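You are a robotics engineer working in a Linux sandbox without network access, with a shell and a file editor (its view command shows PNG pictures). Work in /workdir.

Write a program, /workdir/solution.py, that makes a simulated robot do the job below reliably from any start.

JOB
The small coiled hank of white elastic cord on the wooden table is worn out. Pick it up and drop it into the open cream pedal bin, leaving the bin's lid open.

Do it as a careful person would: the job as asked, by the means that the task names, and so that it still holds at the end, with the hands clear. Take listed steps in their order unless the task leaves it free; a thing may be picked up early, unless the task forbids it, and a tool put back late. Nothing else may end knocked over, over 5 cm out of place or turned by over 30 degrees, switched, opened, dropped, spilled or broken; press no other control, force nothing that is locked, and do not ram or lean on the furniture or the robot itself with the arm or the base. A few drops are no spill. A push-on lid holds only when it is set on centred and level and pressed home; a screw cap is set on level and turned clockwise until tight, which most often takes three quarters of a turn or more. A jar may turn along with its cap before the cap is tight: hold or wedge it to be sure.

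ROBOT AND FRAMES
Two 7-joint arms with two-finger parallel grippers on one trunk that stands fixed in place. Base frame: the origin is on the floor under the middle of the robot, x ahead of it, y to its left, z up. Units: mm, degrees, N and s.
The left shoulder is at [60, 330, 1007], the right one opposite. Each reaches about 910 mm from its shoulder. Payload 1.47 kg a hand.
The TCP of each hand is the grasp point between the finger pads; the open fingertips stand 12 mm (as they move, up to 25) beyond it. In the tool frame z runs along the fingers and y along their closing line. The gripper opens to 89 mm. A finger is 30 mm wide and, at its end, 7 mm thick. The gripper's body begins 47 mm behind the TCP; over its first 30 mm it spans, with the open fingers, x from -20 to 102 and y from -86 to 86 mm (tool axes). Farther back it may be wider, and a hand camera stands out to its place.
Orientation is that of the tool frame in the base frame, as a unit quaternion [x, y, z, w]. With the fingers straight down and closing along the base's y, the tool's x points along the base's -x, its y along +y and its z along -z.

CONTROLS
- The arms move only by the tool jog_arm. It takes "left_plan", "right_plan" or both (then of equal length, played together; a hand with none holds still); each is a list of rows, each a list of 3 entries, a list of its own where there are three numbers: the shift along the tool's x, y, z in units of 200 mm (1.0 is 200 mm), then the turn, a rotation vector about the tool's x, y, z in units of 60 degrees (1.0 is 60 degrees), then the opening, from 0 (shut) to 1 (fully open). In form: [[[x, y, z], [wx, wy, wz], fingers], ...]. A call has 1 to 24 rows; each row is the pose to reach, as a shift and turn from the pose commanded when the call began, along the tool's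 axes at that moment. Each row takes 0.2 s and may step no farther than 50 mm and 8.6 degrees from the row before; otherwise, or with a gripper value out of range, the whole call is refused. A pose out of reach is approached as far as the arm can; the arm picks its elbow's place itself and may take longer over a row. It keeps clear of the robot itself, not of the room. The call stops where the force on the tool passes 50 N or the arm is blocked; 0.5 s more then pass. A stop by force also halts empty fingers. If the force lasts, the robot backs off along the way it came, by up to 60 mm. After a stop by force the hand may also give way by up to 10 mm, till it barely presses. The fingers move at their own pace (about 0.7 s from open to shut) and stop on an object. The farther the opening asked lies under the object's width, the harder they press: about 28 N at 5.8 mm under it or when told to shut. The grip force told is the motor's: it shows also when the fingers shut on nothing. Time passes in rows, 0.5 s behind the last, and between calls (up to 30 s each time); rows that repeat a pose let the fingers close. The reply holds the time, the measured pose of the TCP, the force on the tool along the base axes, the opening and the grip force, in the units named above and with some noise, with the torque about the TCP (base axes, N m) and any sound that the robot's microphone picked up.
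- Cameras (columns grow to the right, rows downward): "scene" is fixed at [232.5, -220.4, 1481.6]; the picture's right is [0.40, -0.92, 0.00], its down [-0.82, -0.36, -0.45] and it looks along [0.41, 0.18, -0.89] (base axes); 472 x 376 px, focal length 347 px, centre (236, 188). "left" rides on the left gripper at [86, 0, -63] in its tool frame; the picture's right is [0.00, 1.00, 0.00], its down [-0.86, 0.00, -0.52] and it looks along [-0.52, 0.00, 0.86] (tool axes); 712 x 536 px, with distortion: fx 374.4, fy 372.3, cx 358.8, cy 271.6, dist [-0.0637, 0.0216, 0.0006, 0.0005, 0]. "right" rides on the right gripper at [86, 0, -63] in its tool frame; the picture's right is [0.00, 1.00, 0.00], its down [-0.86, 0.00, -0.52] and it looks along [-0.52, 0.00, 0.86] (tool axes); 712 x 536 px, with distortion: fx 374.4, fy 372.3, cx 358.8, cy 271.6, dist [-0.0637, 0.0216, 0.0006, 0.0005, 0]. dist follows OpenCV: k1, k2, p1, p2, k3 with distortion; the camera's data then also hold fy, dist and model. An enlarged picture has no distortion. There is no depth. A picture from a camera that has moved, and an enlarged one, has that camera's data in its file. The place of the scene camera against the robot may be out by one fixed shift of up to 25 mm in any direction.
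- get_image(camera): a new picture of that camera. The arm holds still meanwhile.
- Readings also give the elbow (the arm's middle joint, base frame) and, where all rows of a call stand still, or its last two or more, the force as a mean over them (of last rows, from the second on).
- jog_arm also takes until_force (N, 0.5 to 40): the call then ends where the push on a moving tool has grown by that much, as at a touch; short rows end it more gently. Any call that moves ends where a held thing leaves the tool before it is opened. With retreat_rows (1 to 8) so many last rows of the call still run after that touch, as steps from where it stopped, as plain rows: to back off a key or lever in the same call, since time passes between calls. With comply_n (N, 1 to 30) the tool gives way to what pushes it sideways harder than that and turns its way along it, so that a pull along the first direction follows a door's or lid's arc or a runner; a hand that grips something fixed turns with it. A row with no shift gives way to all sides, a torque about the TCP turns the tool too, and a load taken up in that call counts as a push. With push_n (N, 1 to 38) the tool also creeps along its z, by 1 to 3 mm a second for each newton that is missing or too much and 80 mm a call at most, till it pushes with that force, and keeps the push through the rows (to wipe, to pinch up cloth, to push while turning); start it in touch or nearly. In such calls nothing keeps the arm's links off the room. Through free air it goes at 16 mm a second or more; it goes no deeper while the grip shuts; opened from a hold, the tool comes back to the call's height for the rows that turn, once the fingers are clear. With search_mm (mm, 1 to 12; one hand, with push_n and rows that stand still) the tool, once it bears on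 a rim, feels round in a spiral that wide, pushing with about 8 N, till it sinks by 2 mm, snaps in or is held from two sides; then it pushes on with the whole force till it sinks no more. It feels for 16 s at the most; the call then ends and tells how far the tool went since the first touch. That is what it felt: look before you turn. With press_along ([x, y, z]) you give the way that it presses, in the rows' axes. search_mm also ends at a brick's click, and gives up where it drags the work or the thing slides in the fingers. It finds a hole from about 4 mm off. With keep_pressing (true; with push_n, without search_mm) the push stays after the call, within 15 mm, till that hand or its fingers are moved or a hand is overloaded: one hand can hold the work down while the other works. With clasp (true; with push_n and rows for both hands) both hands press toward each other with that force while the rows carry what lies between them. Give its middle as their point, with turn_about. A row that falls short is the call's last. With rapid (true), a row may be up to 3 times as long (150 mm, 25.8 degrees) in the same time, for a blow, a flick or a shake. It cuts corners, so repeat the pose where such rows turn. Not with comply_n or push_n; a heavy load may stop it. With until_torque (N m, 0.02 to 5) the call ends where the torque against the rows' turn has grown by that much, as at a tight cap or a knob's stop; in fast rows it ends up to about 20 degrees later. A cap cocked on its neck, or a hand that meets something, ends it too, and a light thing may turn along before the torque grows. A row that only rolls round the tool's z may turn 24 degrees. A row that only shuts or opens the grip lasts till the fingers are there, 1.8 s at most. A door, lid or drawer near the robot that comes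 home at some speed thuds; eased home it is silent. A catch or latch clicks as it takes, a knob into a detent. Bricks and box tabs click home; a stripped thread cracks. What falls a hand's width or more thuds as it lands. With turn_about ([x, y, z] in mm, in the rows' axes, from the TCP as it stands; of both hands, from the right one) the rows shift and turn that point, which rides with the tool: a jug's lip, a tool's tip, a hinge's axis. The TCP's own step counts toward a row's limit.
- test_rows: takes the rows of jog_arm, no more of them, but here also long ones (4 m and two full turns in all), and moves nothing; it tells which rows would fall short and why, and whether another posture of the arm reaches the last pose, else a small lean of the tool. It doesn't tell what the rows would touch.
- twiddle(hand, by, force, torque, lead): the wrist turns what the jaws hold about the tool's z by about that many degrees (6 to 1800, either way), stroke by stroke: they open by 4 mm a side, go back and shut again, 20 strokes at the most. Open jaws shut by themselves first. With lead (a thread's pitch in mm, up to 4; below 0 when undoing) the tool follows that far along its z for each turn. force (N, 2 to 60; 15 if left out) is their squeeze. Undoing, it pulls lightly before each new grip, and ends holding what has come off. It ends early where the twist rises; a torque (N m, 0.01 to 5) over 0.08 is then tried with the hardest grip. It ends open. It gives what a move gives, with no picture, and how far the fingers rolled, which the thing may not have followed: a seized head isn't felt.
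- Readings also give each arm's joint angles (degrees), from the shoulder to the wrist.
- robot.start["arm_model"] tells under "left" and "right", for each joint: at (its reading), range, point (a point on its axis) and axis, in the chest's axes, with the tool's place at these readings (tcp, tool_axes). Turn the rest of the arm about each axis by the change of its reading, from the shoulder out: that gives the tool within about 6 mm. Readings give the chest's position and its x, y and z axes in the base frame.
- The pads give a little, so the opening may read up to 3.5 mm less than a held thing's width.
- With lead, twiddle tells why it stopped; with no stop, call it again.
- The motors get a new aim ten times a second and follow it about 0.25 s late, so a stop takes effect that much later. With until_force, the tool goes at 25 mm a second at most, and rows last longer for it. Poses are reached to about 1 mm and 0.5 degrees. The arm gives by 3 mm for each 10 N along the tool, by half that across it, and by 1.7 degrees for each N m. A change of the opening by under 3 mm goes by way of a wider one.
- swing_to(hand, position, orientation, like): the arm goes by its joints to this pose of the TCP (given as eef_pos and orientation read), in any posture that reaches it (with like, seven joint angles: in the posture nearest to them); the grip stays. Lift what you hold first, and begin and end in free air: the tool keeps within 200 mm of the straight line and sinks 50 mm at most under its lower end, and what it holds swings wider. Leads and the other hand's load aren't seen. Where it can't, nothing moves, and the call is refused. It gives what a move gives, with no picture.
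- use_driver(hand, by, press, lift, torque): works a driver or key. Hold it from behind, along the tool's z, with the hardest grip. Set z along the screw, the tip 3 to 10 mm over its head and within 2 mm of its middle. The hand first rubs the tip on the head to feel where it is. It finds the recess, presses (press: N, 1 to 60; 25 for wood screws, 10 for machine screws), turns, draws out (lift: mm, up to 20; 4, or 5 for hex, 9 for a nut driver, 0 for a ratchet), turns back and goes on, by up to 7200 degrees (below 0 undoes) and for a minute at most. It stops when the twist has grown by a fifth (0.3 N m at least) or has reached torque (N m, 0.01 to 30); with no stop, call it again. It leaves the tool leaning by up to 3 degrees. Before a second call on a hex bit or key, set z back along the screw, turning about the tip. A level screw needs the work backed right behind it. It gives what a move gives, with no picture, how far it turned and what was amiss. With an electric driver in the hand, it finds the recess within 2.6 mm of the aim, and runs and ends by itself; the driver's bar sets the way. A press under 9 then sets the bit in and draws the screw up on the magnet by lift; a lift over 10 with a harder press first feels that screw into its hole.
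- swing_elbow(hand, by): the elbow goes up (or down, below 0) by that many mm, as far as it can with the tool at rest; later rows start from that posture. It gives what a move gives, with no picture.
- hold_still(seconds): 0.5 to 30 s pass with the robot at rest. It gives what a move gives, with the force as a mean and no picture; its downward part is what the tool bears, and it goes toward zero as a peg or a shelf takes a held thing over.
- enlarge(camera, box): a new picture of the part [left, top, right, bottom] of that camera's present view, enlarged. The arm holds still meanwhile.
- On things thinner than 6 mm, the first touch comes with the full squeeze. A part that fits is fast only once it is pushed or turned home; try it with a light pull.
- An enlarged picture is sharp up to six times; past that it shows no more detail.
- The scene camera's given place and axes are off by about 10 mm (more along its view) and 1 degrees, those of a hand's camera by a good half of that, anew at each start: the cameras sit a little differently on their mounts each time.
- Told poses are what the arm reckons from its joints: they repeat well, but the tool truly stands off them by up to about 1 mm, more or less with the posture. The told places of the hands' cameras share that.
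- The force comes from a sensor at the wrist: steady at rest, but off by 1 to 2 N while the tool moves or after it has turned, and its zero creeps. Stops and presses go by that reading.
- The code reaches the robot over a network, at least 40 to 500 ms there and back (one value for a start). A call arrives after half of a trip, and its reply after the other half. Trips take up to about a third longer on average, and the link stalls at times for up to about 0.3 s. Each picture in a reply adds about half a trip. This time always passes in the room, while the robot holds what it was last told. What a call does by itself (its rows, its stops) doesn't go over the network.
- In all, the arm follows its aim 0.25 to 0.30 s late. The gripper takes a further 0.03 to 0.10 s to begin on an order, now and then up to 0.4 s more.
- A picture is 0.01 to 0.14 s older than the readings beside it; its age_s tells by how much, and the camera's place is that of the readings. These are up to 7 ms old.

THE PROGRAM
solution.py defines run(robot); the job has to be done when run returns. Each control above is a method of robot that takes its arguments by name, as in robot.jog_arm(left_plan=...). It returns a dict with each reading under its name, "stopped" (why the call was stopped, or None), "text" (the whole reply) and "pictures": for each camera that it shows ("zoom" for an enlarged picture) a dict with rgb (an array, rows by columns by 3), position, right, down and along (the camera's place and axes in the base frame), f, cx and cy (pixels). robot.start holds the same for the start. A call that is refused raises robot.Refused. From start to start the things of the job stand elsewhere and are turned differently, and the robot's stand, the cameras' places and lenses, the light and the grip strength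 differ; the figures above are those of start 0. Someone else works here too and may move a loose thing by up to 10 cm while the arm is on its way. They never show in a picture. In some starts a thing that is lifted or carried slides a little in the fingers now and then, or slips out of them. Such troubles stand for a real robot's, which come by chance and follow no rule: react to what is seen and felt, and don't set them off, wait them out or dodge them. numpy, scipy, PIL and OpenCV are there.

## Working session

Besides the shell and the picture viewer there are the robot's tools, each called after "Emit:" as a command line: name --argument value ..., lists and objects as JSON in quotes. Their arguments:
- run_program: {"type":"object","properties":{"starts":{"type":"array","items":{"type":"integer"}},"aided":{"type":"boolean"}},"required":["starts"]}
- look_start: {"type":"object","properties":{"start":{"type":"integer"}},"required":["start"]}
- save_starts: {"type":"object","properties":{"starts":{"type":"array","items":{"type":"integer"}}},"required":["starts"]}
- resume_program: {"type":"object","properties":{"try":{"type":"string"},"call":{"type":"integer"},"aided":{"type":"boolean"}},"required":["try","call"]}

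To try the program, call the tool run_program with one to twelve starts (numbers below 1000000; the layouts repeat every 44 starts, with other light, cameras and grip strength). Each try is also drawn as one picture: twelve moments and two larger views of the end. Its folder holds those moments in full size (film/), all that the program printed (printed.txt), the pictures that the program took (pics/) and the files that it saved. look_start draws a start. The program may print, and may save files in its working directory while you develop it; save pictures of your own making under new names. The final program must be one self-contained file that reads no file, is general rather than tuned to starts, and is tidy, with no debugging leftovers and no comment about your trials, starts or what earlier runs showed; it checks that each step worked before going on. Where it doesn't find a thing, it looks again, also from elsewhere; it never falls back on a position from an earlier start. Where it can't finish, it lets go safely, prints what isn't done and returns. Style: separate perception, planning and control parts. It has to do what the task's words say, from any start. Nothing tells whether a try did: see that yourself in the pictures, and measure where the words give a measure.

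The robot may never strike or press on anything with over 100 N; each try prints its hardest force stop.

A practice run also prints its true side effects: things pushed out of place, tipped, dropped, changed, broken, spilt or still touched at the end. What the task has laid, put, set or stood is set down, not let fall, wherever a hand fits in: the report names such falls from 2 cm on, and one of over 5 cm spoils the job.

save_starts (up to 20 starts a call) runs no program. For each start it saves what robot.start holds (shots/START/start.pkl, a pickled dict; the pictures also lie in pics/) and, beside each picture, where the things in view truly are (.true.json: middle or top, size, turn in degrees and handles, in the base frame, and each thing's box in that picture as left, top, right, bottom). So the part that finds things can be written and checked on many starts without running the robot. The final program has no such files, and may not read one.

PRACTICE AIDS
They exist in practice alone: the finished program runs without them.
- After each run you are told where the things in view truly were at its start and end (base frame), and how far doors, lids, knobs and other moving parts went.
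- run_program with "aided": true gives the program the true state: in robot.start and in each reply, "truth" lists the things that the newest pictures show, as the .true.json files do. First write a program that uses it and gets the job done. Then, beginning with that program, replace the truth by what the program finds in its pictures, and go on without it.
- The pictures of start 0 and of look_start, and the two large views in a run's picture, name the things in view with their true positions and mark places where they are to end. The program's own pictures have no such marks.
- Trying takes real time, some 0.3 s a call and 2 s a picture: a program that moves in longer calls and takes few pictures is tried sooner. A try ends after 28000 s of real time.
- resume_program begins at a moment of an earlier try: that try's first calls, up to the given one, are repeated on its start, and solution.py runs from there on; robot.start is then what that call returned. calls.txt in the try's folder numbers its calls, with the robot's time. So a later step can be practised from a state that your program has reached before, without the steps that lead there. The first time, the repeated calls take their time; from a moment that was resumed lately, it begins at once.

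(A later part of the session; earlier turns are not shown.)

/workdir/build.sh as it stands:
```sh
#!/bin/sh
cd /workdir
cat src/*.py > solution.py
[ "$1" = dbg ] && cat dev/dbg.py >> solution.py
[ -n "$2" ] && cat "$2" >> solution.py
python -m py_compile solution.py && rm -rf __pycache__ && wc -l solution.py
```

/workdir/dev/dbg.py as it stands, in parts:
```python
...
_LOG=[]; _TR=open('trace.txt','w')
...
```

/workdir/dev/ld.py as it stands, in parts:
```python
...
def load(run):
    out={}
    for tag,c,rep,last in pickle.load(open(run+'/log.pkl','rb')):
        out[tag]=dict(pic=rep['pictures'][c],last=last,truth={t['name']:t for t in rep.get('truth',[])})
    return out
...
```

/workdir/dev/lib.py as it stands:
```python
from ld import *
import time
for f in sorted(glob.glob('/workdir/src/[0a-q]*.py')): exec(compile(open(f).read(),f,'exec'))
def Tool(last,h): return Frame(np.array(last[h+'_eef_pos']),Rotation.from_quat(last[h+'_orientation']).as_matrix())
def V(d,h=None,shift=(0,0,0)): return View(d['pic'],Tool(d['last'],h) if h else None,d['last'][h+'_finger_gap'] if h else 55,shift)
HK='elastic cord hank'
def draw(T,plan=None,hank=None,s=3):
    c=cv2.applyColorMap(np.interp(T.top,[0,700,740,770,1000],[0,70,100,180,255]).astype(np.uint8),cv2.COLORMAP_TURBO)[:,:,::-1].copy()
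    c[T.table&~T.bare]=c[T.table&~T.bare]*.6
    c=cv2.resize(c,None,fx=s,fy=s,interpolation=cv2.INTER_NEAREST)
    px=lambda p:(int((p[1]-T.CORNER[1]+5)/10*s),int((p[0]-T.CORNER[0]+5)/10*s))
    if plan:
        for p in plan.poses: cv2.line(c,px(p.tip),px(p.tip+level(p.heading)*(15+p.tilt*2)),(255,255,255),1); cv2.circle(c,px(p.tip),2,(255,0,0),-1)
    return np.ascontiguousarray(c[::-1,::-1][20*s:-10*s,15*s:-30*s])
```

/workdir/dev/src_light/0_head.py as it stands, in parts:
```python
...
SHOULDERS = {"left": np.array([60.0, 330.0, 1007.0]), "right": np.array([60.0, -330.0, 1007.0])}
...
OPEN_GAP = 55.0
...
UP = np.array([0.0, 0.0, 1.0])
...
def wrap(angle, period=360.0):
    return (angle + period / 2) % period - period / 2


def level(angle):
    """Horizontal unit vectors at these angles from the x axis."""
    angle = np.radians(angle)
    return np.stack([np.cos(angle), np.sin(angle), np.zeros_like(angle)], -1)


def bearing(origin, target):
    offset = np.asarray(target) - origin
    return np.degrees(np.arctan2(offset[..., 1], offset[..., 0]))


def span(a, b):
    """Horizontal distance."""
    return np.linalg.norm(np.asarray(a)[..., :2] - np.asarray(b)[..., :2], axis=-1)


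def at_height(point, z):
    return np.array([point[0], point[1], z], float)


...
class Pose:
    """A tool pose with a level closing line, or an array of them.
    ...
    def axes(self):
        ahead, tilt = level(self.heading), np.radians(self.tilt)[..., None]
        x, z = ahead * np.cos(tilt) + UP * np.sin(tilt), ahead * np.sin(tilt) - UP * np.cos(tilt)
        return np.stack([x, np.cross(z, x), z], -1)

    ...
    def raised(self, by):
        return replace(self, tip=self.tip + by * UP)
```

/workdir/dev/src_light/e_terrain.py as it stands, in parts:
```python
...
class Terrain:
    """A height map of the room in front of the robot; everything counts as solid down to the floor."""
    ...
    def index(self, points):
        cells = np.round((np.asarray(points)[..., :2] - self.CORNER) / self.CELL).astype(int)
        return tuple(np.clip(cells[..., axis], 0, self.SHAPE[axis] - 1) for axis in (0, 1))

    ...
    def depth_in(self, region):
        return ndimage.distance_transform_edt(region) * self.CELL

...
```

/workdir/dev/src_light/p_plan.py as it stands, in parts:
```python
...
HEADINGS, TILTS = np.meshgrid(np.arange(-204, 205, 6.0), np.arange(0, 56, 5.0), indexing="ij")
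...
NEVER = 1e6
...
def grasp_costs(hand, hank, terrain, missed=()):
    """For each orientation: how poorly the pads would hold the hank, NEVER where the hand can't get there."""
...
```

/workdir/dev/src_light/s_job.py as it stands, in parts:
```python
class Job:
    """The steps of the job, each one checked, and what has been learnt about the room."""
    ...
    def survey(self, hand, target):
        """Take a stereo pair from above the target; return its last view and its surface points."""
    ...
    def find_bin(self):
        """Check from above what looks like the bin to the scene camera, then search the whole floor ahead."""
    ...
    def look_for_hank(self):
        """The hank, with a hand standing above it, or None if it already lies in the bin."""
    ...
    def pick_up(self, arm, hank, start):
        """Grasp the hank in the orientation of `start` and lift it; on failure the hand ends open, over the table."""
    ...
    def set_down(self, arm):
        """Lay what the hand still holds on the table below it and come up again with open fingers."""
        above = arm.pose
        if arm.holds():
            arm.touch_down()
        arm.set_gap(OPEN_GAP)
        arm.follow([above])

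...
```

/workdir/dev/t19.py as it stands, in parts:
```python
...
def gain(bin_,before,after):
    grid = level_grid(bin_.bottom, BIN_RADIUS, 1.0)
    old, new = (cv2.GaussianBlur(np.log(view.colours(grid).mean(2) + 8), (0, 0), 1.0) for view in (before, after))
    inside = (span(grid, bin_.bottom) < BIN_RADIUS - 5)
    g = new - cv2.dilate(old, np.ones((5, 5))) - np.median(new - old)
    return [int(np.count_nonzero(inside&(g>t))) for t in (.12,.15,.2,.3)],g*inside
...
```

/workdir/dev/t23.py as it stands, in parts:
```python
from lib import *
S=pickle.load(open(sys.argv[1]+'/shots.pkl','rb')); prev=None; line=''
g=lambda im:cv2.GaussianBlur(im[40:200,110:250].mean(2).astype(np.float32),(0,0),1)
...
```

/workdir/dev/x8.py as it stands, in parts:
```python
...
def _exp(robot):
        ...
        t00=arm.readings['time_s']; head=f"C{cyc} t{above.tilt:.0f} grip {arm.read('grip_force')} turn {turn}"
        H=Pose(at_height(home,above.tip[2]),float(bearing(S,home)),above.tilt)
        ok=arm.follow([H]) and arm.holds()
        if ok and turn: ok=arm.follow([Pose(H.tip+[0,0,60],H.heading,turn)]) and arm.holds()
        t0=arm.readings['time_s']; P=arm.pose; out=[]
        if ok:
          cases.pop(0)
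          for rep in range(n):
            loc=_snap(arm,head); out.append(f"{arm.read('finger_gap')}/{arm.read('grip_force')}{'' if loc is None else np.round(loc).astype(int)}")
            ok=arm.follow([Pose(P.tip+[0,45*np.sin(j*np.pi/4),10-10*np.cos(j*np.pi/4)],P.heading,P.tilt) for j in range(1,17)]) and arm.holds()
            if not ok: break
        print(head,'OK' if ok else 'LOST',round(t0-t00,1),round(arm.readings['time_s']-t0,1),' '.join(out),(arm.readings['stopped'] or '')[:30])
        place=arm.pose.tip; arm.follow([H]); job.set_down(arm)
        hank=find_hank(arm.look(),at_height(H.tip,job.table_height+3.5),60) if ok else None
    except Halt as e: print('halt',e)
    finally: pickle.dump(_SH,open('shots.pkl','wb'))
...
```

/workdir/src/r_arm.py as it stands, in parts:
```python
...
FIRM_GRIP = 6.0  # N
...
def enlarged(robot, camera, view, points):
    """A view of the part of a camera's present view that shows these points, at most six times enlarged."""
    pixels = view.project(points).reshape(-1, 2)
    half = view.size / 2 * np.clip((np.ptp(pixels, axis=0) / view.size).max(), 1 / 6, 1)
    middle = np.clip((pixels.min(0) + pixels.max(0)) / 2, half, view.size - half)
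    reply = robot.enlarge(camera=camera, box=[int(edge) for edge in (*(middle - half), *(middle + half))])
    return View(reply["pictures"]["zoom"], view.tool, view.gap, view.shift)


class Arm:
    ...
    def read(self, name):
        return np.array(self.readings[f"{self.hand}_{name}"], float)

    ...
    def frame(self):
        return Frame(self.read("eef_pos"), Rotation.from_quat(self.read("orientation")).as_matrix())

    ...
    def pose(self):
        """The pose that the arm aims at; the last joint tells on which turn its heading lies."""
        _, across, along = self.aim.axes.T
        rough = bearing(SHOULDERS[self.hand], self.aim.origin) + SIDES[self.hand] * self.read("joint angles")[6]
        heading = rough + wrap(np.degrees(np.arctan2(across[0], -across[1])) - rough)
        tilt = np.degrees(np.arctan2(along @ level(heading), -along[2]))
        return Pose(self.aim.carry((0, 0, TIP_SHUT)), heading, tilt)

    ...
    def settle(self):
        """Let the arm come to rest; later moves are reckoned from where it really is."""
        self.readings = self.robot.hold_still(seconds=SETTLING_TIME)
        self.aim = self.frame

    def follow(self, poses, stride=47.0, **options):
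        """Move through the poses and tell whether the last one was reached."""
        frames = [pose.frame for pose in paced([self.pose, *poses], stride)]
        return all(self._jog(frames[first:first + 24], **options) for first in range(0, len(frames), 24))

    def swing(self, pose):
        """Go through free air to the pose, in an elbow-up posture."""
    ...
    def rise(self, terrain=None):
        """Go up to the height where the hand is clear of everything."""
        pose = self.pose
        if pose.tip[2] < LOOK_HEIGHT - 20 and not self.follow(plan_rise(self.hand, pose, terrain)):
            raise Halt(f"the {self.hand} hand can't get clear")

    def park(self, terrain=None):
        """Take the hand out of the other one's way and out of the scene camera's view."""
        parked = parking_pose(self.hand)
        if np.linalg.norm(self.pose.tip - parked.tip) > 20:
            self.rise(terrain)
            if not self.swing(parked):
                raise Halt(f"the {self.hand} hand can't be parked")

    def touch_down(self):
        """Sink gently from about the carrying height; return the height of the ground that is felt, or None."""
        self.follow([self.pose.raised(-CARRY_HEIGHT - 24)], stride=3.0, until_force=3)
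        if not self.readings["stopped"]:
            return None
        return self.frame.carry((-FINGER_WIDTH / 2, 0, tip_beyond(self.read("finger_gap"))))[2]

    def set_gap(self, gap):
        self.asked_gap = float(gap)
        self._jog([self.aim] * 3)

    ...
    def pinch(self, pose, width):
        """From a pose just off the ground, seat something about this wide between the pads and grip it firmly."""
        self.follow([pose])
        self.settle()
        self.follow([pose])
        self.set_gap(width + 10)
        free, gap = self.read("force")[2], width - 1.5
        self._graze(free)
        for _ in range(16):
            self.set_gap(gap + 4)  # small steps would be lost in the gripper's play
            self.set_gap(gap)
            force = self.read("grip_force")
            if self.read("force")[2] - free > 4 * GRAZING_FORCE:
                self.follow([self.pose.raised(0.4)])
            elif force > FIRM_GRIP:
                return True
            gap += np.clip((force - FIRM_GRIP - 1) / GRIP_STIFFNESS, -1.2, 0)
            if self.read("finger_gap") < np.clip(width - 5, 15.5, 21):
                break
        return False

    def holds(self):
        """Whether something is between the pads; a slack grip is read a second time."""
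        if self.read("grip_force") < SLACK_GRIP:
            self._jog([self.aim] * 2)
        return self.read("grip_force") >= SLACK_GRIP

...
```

```bash
cd /workdir; f=runs/050_start15/trace.txt; n=$(grep -n "^pick_up(" $f | sed -n 7p | cut -d: -f1); sed -n "$n,+25p" $f | cut -c1-200; echo ...;  n=$(grep -n "^pick_up(" $f | sed -n 1p | cut -d: -f1); sed -n "$n,+16p" $f | cut -c1-200
```

```text
pick_up(left, Hank([640.6 347.  751.7] yaw -50 side 1 sc 0.79), Pose([640.6 347.  793.2] -204 0)) ...
  plan_travel(left, Pose([ 591.   315.1 1074.7] 2 30), Pose([637.5 348.7 794.7] -204 0)) -> None
pick_up -> False
look_for_hank() ...
  survey(left, [640.6 347.  750.2]) ...
    #259 t412.5 swing_to left n0 [577.4, 375.6, 1096.9] ask 0.0 gap 55.2 gf 0.1 F [-0.1, 0.3, -0.1] el [  41.  329. 1304.]  
    #260 t414.4 hold_still left n0 [577.5, 375.6, 1097.0] ask 0.0 gap 55.2 gf 0.1 F [-0.1, -0.1, 0.1] el [  41.  329. 1304.]  
    #261 get_image {'camera': 'left'} T[ela [646.0, 344.0, 753.0] -50.0] T[ped [531.0, -401.0, 172.0] 128.0]
      #262 t416.1 jog_arm left n2 [577.7, 315.1, 1096.0] ask 55.0 gap 55.2 gf 0.1 F [0.0, 0.1, 0.2] el [  39.  324. 1304.]  
    follow(left, [Pose([ 591.5  315.6 1075. ] 2 30)]) -> True
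    #263 t418.1 hold_still left n0 [577.8, 314.8, 1097.3] ask 0.0 gap 55.2 gf 0.1 F [0.0, 0.1, 0.2] el [  39.  324. 1304.]  
    #264 get_image {'camera': 'left'} T[ela [646.0, 344.0, 753.0] -50.0] T[ped [531.0, -401.0, 172.0] 128.0]
  survey -> [, arr(237490, 3)]
  find_hank([640.6 347.  750.2], 400) -> Hank([640.8 346.7 750.2] yaw -50 side 1 sc 0.79)
  find_hank([640.8 346.7 754.4], 60) -> Hank([640.7 346.4 754.4] yaw -50 side 1 sc 0.79)
look_for_hank -> Hank([640.7 346.4 754.4] yaw -50 side 1 sc 0.79)
pick_up(left, Hank([640.7 346.4 754.4] yaw -50 side 1 sc 0.79), Pose([640.7 346.4 795.9] -204 0)) ...
  plan_travel(left, Pose([ 590.4  315.1 1075.3] 1 30), Pose([637.5 348.1 797.4] -204 0)) -> None
pick_up -> False
look_for_hank() ...
  survey(left, [640.7 346.4 750.2]) ...
    #265 t421.7 swing_to left n0 [577.2, 374.4, 1097.4] ask 0.0 gap 55.2 gf 0.0 F [-0.2, 0.2, 0.0] el [  41.  329. 1304.]  
    #266 t423.7 hold_still left n0 [577.2, 374.0, 1097.3] ask 0.0 gap 55.2 gf 0.0 F [-0.2, -0.1, 0.2] el [  41.  329. 1304.]  
    #267 get_image {'camera': 'left'} T[ela [646.0, 344.0, 753.0] -50.0] T[ped [531.0, -401.0, 172.0] 128.0]
      #268 t425.4 jog_arm left n2 [579.1, 315.6, 1096.9] ask 55.0 gap 55.2 gf 0.1 F [-0.3, 0.1, 0.3] el [  40.  324. 1304.]  
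    follow(left, [Pose([ 591.6  315.  1075. ] 2 30)]) -> True
...
pick_up(left, Hank([447.1 270.3 751.4] yaw 2 side 1 sc 0.83), Pose([447.1 270.3 792.9] -24 0)) ...
  plan_travel(left, Pose([ 342.8  138.8 1075.8] -29 30), Pose([450.1 269.8 794.4] -24 0)) -> [10: ..Pose([450.1 269.8 794.4] -24 0)]
    #38 t56.9 jog_arm left n10 [451.2, 270.4, 819.7] ask 55.0 gap 54.7 gf 0.1 F [0.5, -0.2, -0.6] el [ 116.  321. 1299.]  
  follow(left, [10: ..Pose([450.1 269.8 794.4] -24 0)]) -> True
  #39 t58.8 hold_still left n0 [450.8, 270.0, 819.8] ask 0.0 gap 54.7 gf 0.1 F [0.4, -0.1, -0.6] el [ 115.  321. 1299.]  
  #40 get_image {'camera': 'left'} T[ela [452.0, 266.0, 753.0] 1.0] T[ped [531.0, -401.0, 172.0] 128.0]
  find_hank([447.1 270.3 751.4], 40) -> Hank([448.8 268.8 751.4] yaw 0 side 1 sc 0.81)
    #41 t60.5 jog_arm left n1 [452.3, 268.2, 819.9] ask 55.0 gap 54.7 gf 0.0 F [0.3, 0.0, -0.8] el [ 116.  320. 1299.]  
  follow(left, [Pose([452.5 267.9 794.4] -24 0)]) -> True
      #42 t65.0 jog_arm left n24 [452.3, 268.6, 772.1] ask 55.0 gap 54.7 gf 0.1 F [-0.1, 0.1, 0.8] el [ 154.  308. 1289.] stopped in row 18 (left hand): the force on the tool changed by as muc 
    follow(left, [Pose([452.5 267.9 725.4] -24 0)]) -> False
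  touch_down(left) -> 749.7
  #43 t66.9 hold_still left n0 [452.3, 268.6, 772.1] ask 0.0 gap 54.7 gf 0.1 F [0.1, 0.0, 0.6] el [ 154.  308. 1289.]  
  #44 get_image {'camera': 'left'} T[ela [452.0, 266.0, 753.0] 1.0] T[ped [531.0, -401.0, 172.0] 128.0]
  find_hank([448.8 268.8 753.2], 40) -> Hank([450.6 267.3 753.2] yaw -4 side 1 sc 0.76)
      #45 t68.6 jog_arm left n1 [454.9, 265.1, 776.0] ask 55.0 gap 54.7 gf 0.0 F [0.0, 0.0, 0.0] el [ 153.  308. 1289.]  
    follow(left, [Pose([455.3 265.8 751.2] -24 0)]) -> True
```

```bash
cd /workdir
cat > dev/x9.py <<'E'

# ---- experiment: deep seat, pushed in by the other hand
_SH=[]
def _snap(arm,tag):
    r=arm.robot.enlarge(camera=arm.hand,box=[270,310,450,445]); f=arm.frame
    t=[t for t in r.get('truth',[]) if t['name'][:3]=='ela']
    loc=(np.array(t[0]['centre'])-f.origin)@f.axes if t else None
    _SH.append((tag,float(arm.readings['time_s']),r['pictures']['zoom']['rgb'][::2,::2],loc,float(arm.read('finger_gap')),float(arm.read('grip_force')))); _LOG.clear()
    return f"{arm.read('finger_gap')}/{arm.read('grip_force')}{'' if loc is None else np.round(loc).astype(int)}"
def _exp(robot):
    global FIRM_GRIP
    job=Job(robot); _LOG.clear()
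    for arm in job.arms.values(): arm.set_gap(OPEN_GAP); arm.rise()
    job.find_bin(); place=None; hand=None; home=None; S=SHOULDERS['left']; arm=job.arms['left']; hank=None; B=job.arms['right']
    cases=list(CASES)
    try:
      for cyc in range(len(CASES)+5):
        if not cases: break
        grip,depth,n=cases[0]
        if hank is None:
            job.hand,job.place=hand,place; hank=job.look_for_hank(); hand=job.hand
            if place is not None: print('   moved',int(span(place,hank.centre)))
            T=job.terrain=Terrain(job.clouds.values(),job.bin,job.table_height)
            if hand!='left': job.survey('left',hank.centre); hand='left'
        if home is None:
            cs=T.cells.reshape(-1,3); d=T.depth_in(T.bare).ravel()
            home=cs[(d.clip(0,110)-span(cs,SHOULDERS['right'])*0.3-1e3*(d<50)).argmax()]; print('home',home)
        c=grasp_costs('left',hank,T)
        offs=wrap(hank.side*(HEADINGS+90-hank.yaw)-62,180)
        c=np.where(c<NEVER,np.abs(offs)+np.abs(TILTS)+np.abs(HEADINGS-bearing(S,hank.centre))/30,NEVER)
        k=np.unravel_index(c.argmin(),c.shape); place=hank.centre
        above=Pose(at_height(hank.centre,hank.ground+45),HEADINGS[k],TILTS[k])
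        if not job.pick_up(arm,hank,above): print(cyc,'no pick'); hank=None; continue
        t00=arm.readings['time_s']; head=f"C{cyc} t{above.tilt:.0f} grip {grip} depth {depth}"; out=[_snap(arm,head)]
        h=60.; M=at_height(home,job.table_height+60)
        H=Pose(M+[0,0,15],h,0.)
        ok=arm.follow([arm.pose.raised(30),H]) and arm.holds()
        if ok:
            BP=Pose(M+18*level(h)-15*UP,h,90.); BB=Pose(BP.tip-120*level(h),h,90.); B0=Pose(BB.tip+[0,0,120]-60*level(h),h,45.)
            B.set_gap(0); a=B.swing(B0); b=B.follow([BB,BP]); B.settle(); B.follow([BP])
            out.append(f'B {a} {b} {B.frame.origin-BP.frame.origin}')
            if cyc<2: _SH.append(('scene',0,robot.get_image(camera='scene')['pictures']['scene']['rgb'],None,0,0))
            arm.follow([H.raised(-15-depth)],stride=3,until_force=25); out.append(f"pushed {M[2]-arm.pose.tip[2]:.1f} F{arm.read('force')}")
            arm.follow([H]); out.append(_snap(arm,head))
            B.follow([BB,B0]); B.set_gap(OPEN_GAP); B.park()
            if grip: arm.set_gap(0); arm.set_gap(0)
            ok=arm.holds() and arm.read('finger_gap')>3
            ok=ok and arm.follow([Pose(H.tip-[0,0,35],h,0.)])
        t0=arm.readings['time_s']; P=arm.pose
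        if ok:
          cases.pop(0)
          for rep in range(n):
            out.append(_snap(arm,head))
            ok=arm.follow([Pose(P.tip+[0,45*np.sin(j*np.pi/4),10-10*np.cos(j*np.pi/4)],P.heading,P.tilt) for j in range(1,9)]) and arm.holds() and arm.read('finger_gap')>3
            if not ok: break
        print(head,'OK' if ok else 'LOST',round(t0-t00,1),round(arm.readings['time_s']-t0,1),' '.join(out),(arm.readings['stopped'] or '')[:20])
        place=arm.pose.tip; job.set_down(arm); hank=None
    except Halt as e: print('halt',e)
    finally: pickle.dump(_SH,open('shots.pkl','wb'))
_run=_exp
_print=print; _OUT=open('res.txt','w')
def print(*a,file=_OUT,flush=True): _print(*a,file=file,flush=True)
CASES=[(0,18,10),(1,18,10),(0,18,10),(1,18,10)]
E
./build.sh dbg dev/x9.py; cat dev/t23.py
```

```text
1275 solution.py
from lib import *
S=pickle.load(open(sys.argv[1]+'/shots.pkl','rb')); prev=None; line=''
g=lambda im:cv2.GaussianBlur(im[40:200,110:250].mean(2).astype(np.float32),(0,0),1)
for s in S:
    if prev is None or prev[0]!=s[0]: line+=f'\n{s[0]}: '; d=''
    else:
        fl=cv2.calcOpticalFlowFarneback(g(prev[2]),g(s[2]),None,.5,4,21,5,7,1.5,0); m=g(prev[2])>np.percentile(g(prev[2]),75)
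        d=f' d{np.median(np.linalg.norm(fl[m],axis=1)):.1f}'
    line+=f"[{s[1]:.0f}s {'' if s[3] is None else ','.join(f'{x:.0f}' for x in s[3])} {s[5]}{d}] "; prev=s
print(line)
sel=[S[int(i)] for i in sys.argv[2:]]
if sel: save('a',[label(s[2],f'{s[0]} {s[1]:.0f} {s[5]}') for s in sel],4,356,268)
```

Emit:
run_program --starts '[15,89]' --aided true

```text
start 15: the program ran to its end; ended at 555 s after 348 calls; force stops 0; side effects: none; picture: runs/051_start15/film.png
truly, at the start (base frame, mm): elastic cord hank middle [452.0, 266.0, 753.0], turned 1.0 degrees; pedal bin middle [531.0, -401.0, 172.0], turned 128.0 degrees; cotton square middle [675.0, 34.0, 763.0], its own corners [[571.0, 136.0, 764.0], [569.0, -58.0, 763.0], [767.0, -61.0, 763.0], [768.0, 133.0, 763.0]], 100% lying open; wool pressing mat middle [680.0, 38.0, 756.0], turned -90.0 degrees; stiff felt square middle [715.0, 225.0, 751.0], turned -96.0 degrees; die press lever middle [756.0, 330.0, 881.0], turned to -0.0 degrees (shut 0.0, open 36.0); stiff felt square middle [783.0, 225.0, 751.0], turned -87.0 degrees
truly, at the end (base frame, mm): elastic cord hank middle [375.0, -47.0, 753.0], turned 142.0 degrees; pedal bin middle [531.0, -401.0, 172.0], turned 128.0 degrees; cotton square middle [675.0, 34.0, 763.0], its own corners [[571.0, 136.0, 764.0], [569.0, -58.0, 763.0], [767.0, -61.0, 763.0], [768.0, 133.0, 763.0]], 100% lying open; wool pressing mat middle [680.0, 38.0, 756.0], turned -90.0 degrees; stiff felt square middle [715.0, 225.0, 751.0], turned -96.0 degrees
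truly, parts that move: die press lever turns from 0 (shut) to 36 (open) degrees: -0 at the start, -0 to -0 on the way, -0 at the end

start 89: the program ran to its end; ended at 691 s after 452 calls; force stops 6, the hardest at 65 N; side effects: none; picture: runs/051_start89/film.png
truly, at the start (base frame, mm): elastic cord hank middle [675.0, 309.0, 753.0], turned -128.0 degrees; pedal bin middle [340.0, -431.0, 172.0], turned 28.0 degrees; cotton square middle [775.0, 34.0, 763.0], its own corners [[671.0, 136.0, 764.0], [669.0, -58.0, 763.0], [867.0, -61.0, 763.0], [868.0, 133.0, 763.0]], 100% lying open; wool pressing mat middle [780.0, 38.0, 756.0], turned -90.0 degrees; stiff felt square middle [815.0, 225.0, 751.0], turned -96.0 degrees
truly, at the end (base frame, mm): elastic cord hank middle [481.0, 76.0, 752.0], turned 52.0 degrees; pedal bin middle [340.0, -431.0, 172.0], turned 28.0 degrees; cotton square middle [775.0, 34.0, 763.0], its own corners [[671.0, 136.0, 764.0], [669.0, -58.0, 763.0], [867.0, -61.0, 763.0], [868.0, 133.0, 763.0]], 100% lying open; wool pressing mat middle [780.0, 38.0, 756.0], turned -90.0 degrees; stiff felt square middle [815.0, 225.0, 751.0], turned -96.0 degrees
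truly, parts that move: die press lever turns from 0 (shut) to 36 (open) degrees: -0 at the start, -0 to -0 on the way, -0 at the end
```

```bash
cd /workdir; for r in runs/051_*; do echo == $r; cat $r/res.txt; done
```

```text
== runs/051_start15
home [410.   10.  747.9]
C0 t0 grip 0 depth 18 LOST 24.4 6.0 25.2/6.6[-2  1 22] B True False [ -85.1 -147.4  134.4] pushed 18.0 F[ 0.  -0.1  0. ] 25.2/7.1[-3  1 22] 25.2/7.5[-3  0 22] 25.2/6.7[-2  0 22] stopped in row 8 (le
   moved 27
C1 t0 grip 1 depth 18 LOST 1.8 0.0 25.2/8.1[-2 -1 21] stopped in row 4 (le
   moved 68
C2 t0 grip 1 depth 18 LOST 29.3 6.1 25.2/3.5[ 2 -1 23] B True False [ -85.7 -149.   136.3] pushed 18.0 F[0.1 0.3 0. ] 25.2/6.7[ 1  1 22] 24.7/25.6[ 1  0 23] 24.7/25.3[ 1  0 23] stopped in row 8 (le
   moved 78
C3 t0 grip 0 depth 18 OK 28.2 27.7 25.2/7.3[-2  0 22] B True False [ -85.7 -148.3  137.1] pushed 18.0 F[0.1 0.1 0.1] 25.2/7.7[-2  1 22] 25.2/7.7[-2  1 23] 25.2/8.2[-2  1 23] 25.2/8.1[-2  1 23] 25.2/7.8[-2  1 23] 25.2/8.1[-2  0 23] 25.2/8.0[-2  1 23] 25.2/8.1[-1  1 23] 25.2/8.1[-2  1 23] 25.2/7.8[-2  1 23] 25.2/7.3[-1  1 23] 
   moved 3
C4 t0 grip 1 depth 18 LOST 4.5 0.0 25.2/7.2[-3 -1 23] stopped in row 17 (l
   moved 80
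C5 t0 grip 1 depth 18 LOST 27.2 3.9 25.2/8.5[-2  1 22] B True False [ -85.8 -149.   136.6] pushed 18.0 F[-0.1  0.   0.1] 25.2/8.3[-2  1 23] 24.7/25.6[-3  0 23] stopped in row 2 (le
== runs/051_start89
home [490.   10.  750.3]
0 no pick
   moved 77
C1 t0 grip 0 depth 18 LOST 2.8 0.0 25.6/7.7[-4 -1 21] stopped in row 10 (l
   moved 130
C2 t0 grip 0 depth 18 LOST 3.6 0.0 25.6/7.2[-6  0 21] stopped in row 2 (le
   moved 7
C3 t0 grip 0 depth 18 LOST 2.8 0.0 25.3/7.4[-3 -1 22] stopped in row 10 (l
   moved 3
C4 t0 grip 0 depth 18 OK 31.1 25.9 25.3/6.5[-2 -1 21] B True False [-19.7 -39.1  -6. ] pushed 18.0 F[-0.1  0.2 -0.1] 25.3/7.2[-2 -1 21] 25.3/6.6[-3 -1 22] 25.3/6.7[-2  0 22] 25.3/6.6[-1  0 22] 25.3/6.5[-1  0 22] 25.3/6.7[-2 -1 22] 25.3/7.1[-2  0 22] 25.3/7.0[-3 -1 22] 25.3/6.7[-3  0 22] 25.3/6.4[-3 -1 22] 25.3/6.3[-3  0 22] 
   moved 4
C5 t0 grip 1 depth 18 LOST 4.5 0.0 25.6/7.7[-1  0 21] stopped in row 19 (l
   moved 46
C6 t0 grip 1 depth 18 LOST 32.4 8.1 25.3/7.2[-2 -1 22] B True False [-20.9 -38.2  -5.3] pushed 18.0 F[-0.1 -0.4  0. ] 25.3/7.0[-3  0 22] 24.8/26.1[-2 -1 23] 24.8/26.6[-2 -1 22] 24.8/26.0[-2  0 22] stopped in row 8 (le
   moved 43
C7 t0 grip 0 depth 18 LOST 29.1 11.5 25.6/8.2[-2  0 21] B True False [-20.9 -38.7  -4.5] pushed 18.0 F[ 0.1  0.  -0.2] 25.6/7.4[-2  0 21] 25.6/8.0[-2 -2 22] 25.6/8.2[-2 -1 22] 25.6/7.6[-2  0 21] 25.6/8.1[-2 -1 21] stopped in row 2 (le
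   moved 3
C8 t0 grip 1 depth 18 LOST 2.4 0.0 25.3/7.5[-1  1 22] stopped in row 8 (le
```

```bash
cd /workdir; grep -n " right n" runs/051_start15/trace.txt | sed -n 6,18p | cut -c1-330; echo; grep -n " right n" runs/051_start89/trace.txt | grep -i "stop" | head -4 | cut -c1-420; python - <<'E'
import pickle,numpy as np
s=pickle.load(open('shots/0/start.pkl','rb'))
m=s['arm_model']['right']
print(m)
E
```

```text
16:      #11 t19.0 jog_arm right n2 [446.3, -427.2, 1096.4] ask 55.0 gap 54.7 gf 0.0 F [-1.0, 0.2, 1.1] el [ -83. -321. 1268.]  
18:    #12 t20.9 hold_still right n0 [446.3, -427.0, 1096.3] ask 0.0 gap 54.7 gf 0.1 F [-1.2, 0.1, 0.9] el [ -83. -321. 1268.]  
24:    #14 t23.1 swing_to right n0 [464.0, -353.2, 1096.6] ask 0.0 gap 54.7 gf 0.1 F [-1.4, 0.1, 0.7] el [ -75. -320. 1272.]  
25:    #15 t25.0 hold_still right n0 [464.0, -353.9, 1096.6] ask 0.0 gap 54.7 gf 0.1 F [-1.2, 0.0, 0.9] el [ -75. -320. 1272.]  
27:      #17 t26.7 jog_arm right n2 [456.0, -413.4, 1097.3] ask 55.0 gap 54.7 gf 0.0 F [-1.3, 0.3, 1.1] el [ -78. -324. 1271.]  
29:    #18 t28.7 hold_still right n0 [456.1, -413.2, 1097.3] ask 0.0 gap 54.7 gf 0.0 F [-1.2, 0.0, 0.8] el [ -78. -324. 1271.]  
32:  #20 t31.5 hold_still right n0 [456.1, -413.2, 1097.3] ask 0.0 gap 54.7 gf 0.0 F [-1.3, 0.1, 1.0] el [ -78. -324. 1271.]  
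37:  #23 t34.2 swing_to right n0 [329.8, -600.6, 1100.4] ask 0.0 gap 54.7 gf 0.0 F [-0.7, 0.8, 0.2] el [  29. -302. 1302.]  
104:#63 t95.4 jog_arm right n3 [330.1, -600.3, 1100.5] ask 0.0 gap 0.0 gf 20.8 F [-0.7, 0.4, 0.3] el [  29. -302. 1302.]  
105:#64 t98.0 swing_to right n0 [319.6, -145.8, 934.9] ask 0.0 gap 0.0 gf 20.7 F [-0.6, 0.0, 1.0] el [-157. -360. 1208.]  
106:  #65 t99.0 jog_arm right n9 [320.5, -145.7, 933.5] ask 0.0 gap 0.0 gf 21.5 F [-0.5, 0.0, 0.9] el [-156. -361. 1210.]  ["right hand out of reach, approached as far as the arm can: row 1 (row 1: the arm would meet the robot's body; short by 22.0 mm and 7.0 degrees)"]
108:#66 t100.9 hold_still right n0 [320.5, -145.8, 933.5] ask 0.0 gap 0.0 gf 21.0 F [-0.4, -0.1, 0.9] el [-156. -361. 1210.]  
109:  #67 t101.9 jog_arm right n6 [321.2, -143.8, 931.3] ask 0.0 gap 0.0 gf 20.8 F [-0.7, -0.3, 1.1] el [-152. -363. 1213.]  ["right hand out of reach, approached as far as the arm can: row 1 (row 1: the arm would meet the robot's body; short by 33.0 mm and 7.0 degrees)"]

373:  #219 t326.2 jog_arm right n9 [461.8, -36.8, 793.1] ask 0.0 gap 3.2 gf 2.3 F [0.0, -3.3, 2.3] el [ 292. -508.  950.] stopped in row 9 (right hand): the force on the tool passed its limit  ['stops so far: 1, the hardest at 50 N']
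375:#220 t328.0 hold_still right n0 [462.1, -36.5, 792.4] ask 0.0 gap 0.0 gf 0.0 F [-0.6, -3.1, 1.4] el [ 292. -507.  950.]  ['stops so far: 1, the hardest at 50 N']
376:  #221 t329.0 jog_arm right n1 [466.6, -35.5, 788.1] ask 0.0 gap 0.0 gf 0.0 F [-0.3, -2.4, 2.3] el [ 294. -507.  955.] stopped in row 1 (right hand): the force on the tool passed its limit  ['stops so far: 2, the hardest at 64 N']
383:  #225 t336.3 jog_arm right n8 [400.5, -145.6, 931.1] ask 0.0 gap 0.0 gf 0.1 F [0.2, -0.1, 0.2] el [  49. -570. 1183.]  ['stops so far: 2, the hardest at 64 N']
{'at': [111.34, -44.99, -83.61, 100.73, -44.75, 86.86, -146.56], 'range': [[-175.0, 175.0], [-116.0, 118.0], [-175.0, 175.0], [-3.0, 181.0], [-175.0, 175.0], [-95.0, 178.0], [-175.0, 175.0]], 'point': [[60.0, -330.0, 0.0], [60.0, -330.0, 0.0], [135.4, -522.9, 207.2], [182.5, -500.1, 211.4], [500.5, -355.7, 247.8], [500.5, -355.7, 247.8], [564.0, -313.8, 150.8]], 'axis': [[0.0, 0.0, 1.0], [-0.9315, -0.3638, 0.0], [0.2572, -0.6585, 0.7073], [-0.3594, 0.6142, 0.7025], [0.8335, 0.5498, -0.0543], [-0.5507, 0.8347, -0.0006], [0.0007, -0.0002, -1.0]], 'slides': [False, False, False, False, False, False, False], 'tcp': [564.1, -313.9, 1.0], 'tool_axes': [[-1.0, 0.0004, -0.0007], [0.0004, 1.0, -0.0002], [0.0007, -0.0002, -1.0]]}
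```

```bash
cd /workdir; python - <<'E'
s=open('dev/x9.py').read()
i=s.index("        h=60.;"); j=s.index("        t0=arm.readings['time_s']; P=arm.pose")
s=s[:i]+'''        M=at_height(home,job.table_height+75); AP=Pose(M,90.,-45.); zA=AP.axes[:,2]
        H=Pose(M-12*zA,90.,-45.); H0=Pose(M-[0,0,10],90.,0.)
        ok=arm.follow([arm.pose.raised(20),H0,H]) and arm.holds()
        if ok:
            BP=Pose(M,-90.,-45.); zB=BP.axes[:,2]; BP=Pose(M+15*zA+8*zB,-90.,-45.); BB=Pose(BP.tip-60*zB,-90.,-45.); B0=Pose(BB.tip+[0,-60,100],-90.,0.)
            B.set_gap(0); a=B.swing(B0); b=a and B.follow([BB]) and B.follow([BP],until_force=10); B.settle(); b and B.follow([BP])
            out.append(f'B {a} {b} {B.frame.origin-BP.frame.origin}')
            if cyc<3: _SH.append(('scene',0,robot.enlarge(camera='scene',box=[100,130,330,313])['pictures']['zoom']['rgb'],None,0,0))
            arm.follow([Pose(M+depth*zA,90.,-45.)],stride=3,until_force=25); out.append(f"pushed {(arm.pose.tip-M)@zA:.1f} F{arm.read('force')}")
            arm.follow([H]); out.append(_snap(arm,head))
            B.follow([BB,B0]); B.set_gap(OPEN_GAP); B.park()
            if grip: arm.set_gap(0); arm.set_gap(0)
            ok=arm.holds() and arm.read('finger_gap')>3
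            ok=ok and arm.follow([H0,H0.raised(-25)])
'''+s[j:]
s=s.replace("home=cs[(d.clip(0,110)-span(cs,SHOULDERS['right'])*0.3-1e3*(d<50)).argmax()]","home=cs[(d.clip(0,110)-span(cs,[480,60,0])*0.3-1e3*(d<50)).argmax()]")
s=s.replace("np.abs(HEADINGS-bearing(S,hank.centre))/30","np.abs(HEADINGS-50)/30")
s=s.replace("place=arm.pose.tip; job.set_down(arm); hank=None","place=arm.pose.tip; arm.follow([replace(arm.pose,tilt=0.)]); job.set_down(arm); hank=None")
open('dev/x9.py','w').write(s)
E
./build.sh dbg dev/x9.py
```

```text
1275 solution.py
```

Emit:
run_program --starts '[15,89]' --aided true

```text
start 15: the program ran to its end; ended at 680 s after 428 calls; force stops 0; side effects: none; picture: runs/052_start15/film.png
truly, at the start (base frame, mm): elastic cord hank middle [452.0, 266.0, 753.0], turned 1.0 degrees; pedal bin middle [531.0, -401.0, 172.0], turned 128.0 degrees; cotton square middle [675.0, 34.0, 763.0], its own corners [[571.0, 136.0, 764.0], [569.0, -58.0, 763.0], [767.0, -61.0, 763.0], [768.0, 133.0, 763.0]], 100% lying open; wool pressing mat middle [680.0, 38.0, 756.0], turned -90.0 degrees; stiff felt square middle [715.0, 225.0, 751.0], turned -96.0 degrees; die press lever middle [756.0, 330.0, 881.0], turned to -0.0 degrees (shut 0.0, open 36.0); stiff felt square middle [783.0, 225.0, 751.0], turned -87.0 degrees
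truly, at the end (base frame, mm): elastic cord hank middle [371.0, -20.0, 752.0], turned -33.0 degrees; pedal bin middle [531.0, -401.0, 172.0], turned 128.0 degrees; cotton square middle [675.0, 34.0, 763.0], its own corners [[571.0, 136.0, 764.0], [569.0, -58.0, 763.0], [767.0, -61.0, 763.0], [768.0, 133.0, 763.0]], 100% lying open; wool pressing mat middle [680.0, 38.0, 756.0], turned -90.0 degrees; stiff felt square middle [715.0, 225.0, 751.0], turned -96.0 degrees
truly, parts that move: die press lever turns from 0 (shut) to 36 (open) degrees: -0 at the start, -0 to -0 on the way, -0 at the end

start 89: the program ran to its end; ended at 387 s after 251 calls; force stops 0; side effects: elastic hank on the floor; picture: runs/052_start89/film.png
truly, at the start (base frame, mm): elastic cord hank middle [675.0, 309.0, 753.0], turned -128.0 degrees; pedal bin middle [340.0, -431.0, 172.0], turned 28.0 degrees; cotton square middle [775.0, 34.0, 763.0], its own corners [[671.0, 136.0, 764.0], [669.0, -58.0, 763.0], [867.0, -61.0, 763.0], [868.0, 133.0, 763.0]], 100% lying open; wool pressing mat middle [780.0, 38.0, 756.0], turned -90.0 degrees; stiff felt square middle [815.0, 225.0, 751.0], turned -96.0 degrees
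truly, at the end (base frame, mm): pedal bin middle [340.0, -431.0, 172.0], turned 28.0 degrees
truly, parts that move: die press lever turns from 0 (shut) to 36 (open) degrees: -0 at the start, -0 to -0 on the way, -0 at the end
```

```bash
cd /workdir; for r in runs/052_*; do echo == $r; cat $r/res.txt; done
```

```text
== runs/052_start15
home [410.   60.  749.8]
C0 t0 grip 0 depth 18 LOST 3.5 0.0 25.2/7.6[-2  0 21] stopped in row 12 (l
   moved 55
C1 t0 grip 0 depth 18 LOST 5.6 0.0 25.2/7.5[-2  1 21] stopped in row 21 (l
   moved 108
C2 t0 grip 0 depth 18 LOST 4.3 0.0 25.7/7.4[-3  1 21] stopped in row 2 (le
   moved 28
C3 t0 grip 0 depth 18 LOST 34.1 16.7 26.4/7.2[-2 -1 21] B True True [-0.1  0.   0.1] pushed 18.0 F[-1.7  6.2  6.9] 25.2/4.2[-3  0 14] 25.2/4.1[-4  0 14] 25.2/4.1[-4  0 15] 25.2/3.9[-4  0 14] 24.7/3.0[-4  1 14] 24.7/2.8[-4  1 14] 24.7/2.8[-4  0 15] stopped in row 8 (le
   moved 37
C4 t0 grip 1 depth 18 LOST 5.8 0.0 25.2/3.6[-4 -1 22] stopped in row 21 (l
   moved 16
C5 t0 grip 1 depth 18 LOST 1.3 0.0 26.4/8.0[ 0  0 54] stopped in row 1 (le
   moved 7
C6 t0 grip 1 depth 18 LOST 7.1 0.0 25.7/7.8[ 0  0 21] stopped in row 2 (le
   moved 9
C7 t0 grip 1 depth 18 LOST 4.0 0.0 25.2/7.6[-2  0 21] stopped in row 15 (l
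   moved 99
C8 t0 grip 1 depth 18 LOST 3.2 0.0 25.2/7.9[-5  1 22] stopped in row 11 (l
== runs/052_start89
home [490.   80.  753.2]
C0 t0 grip 0 depth 18 LOST 6.0 0.0 22.7/6.8[-3  0 21] stopped in row 24 (l
   moved 26
C1 t0 grip 0 depth 18 LOST 34.3 3.3 25.3/6.3[-4 -1 22] B True True [0.2 0.5 0.2] pushed 18.0 F[-1.7  7.   8.3] 25.3/5.4[-4  0 19] 25.3/5.5[-4  0 19] stopped in row 1 (le
   moved 33
C2 t0 grip 1 depth 18 LOST 34.1 0.0 25.3/3.0[-4  0 20] B True True [-0.1 -0.1 -0.4] pushed 18.0 F[-2.1  7.6  9.8] 25.3/7.8[-5  0 22] stopped in row 7 (le
halt the hank was found neither on the table nor in the bin
```

```bash
cd /workdir
./build.sh dbg
```

```text
1212 solution.py
```

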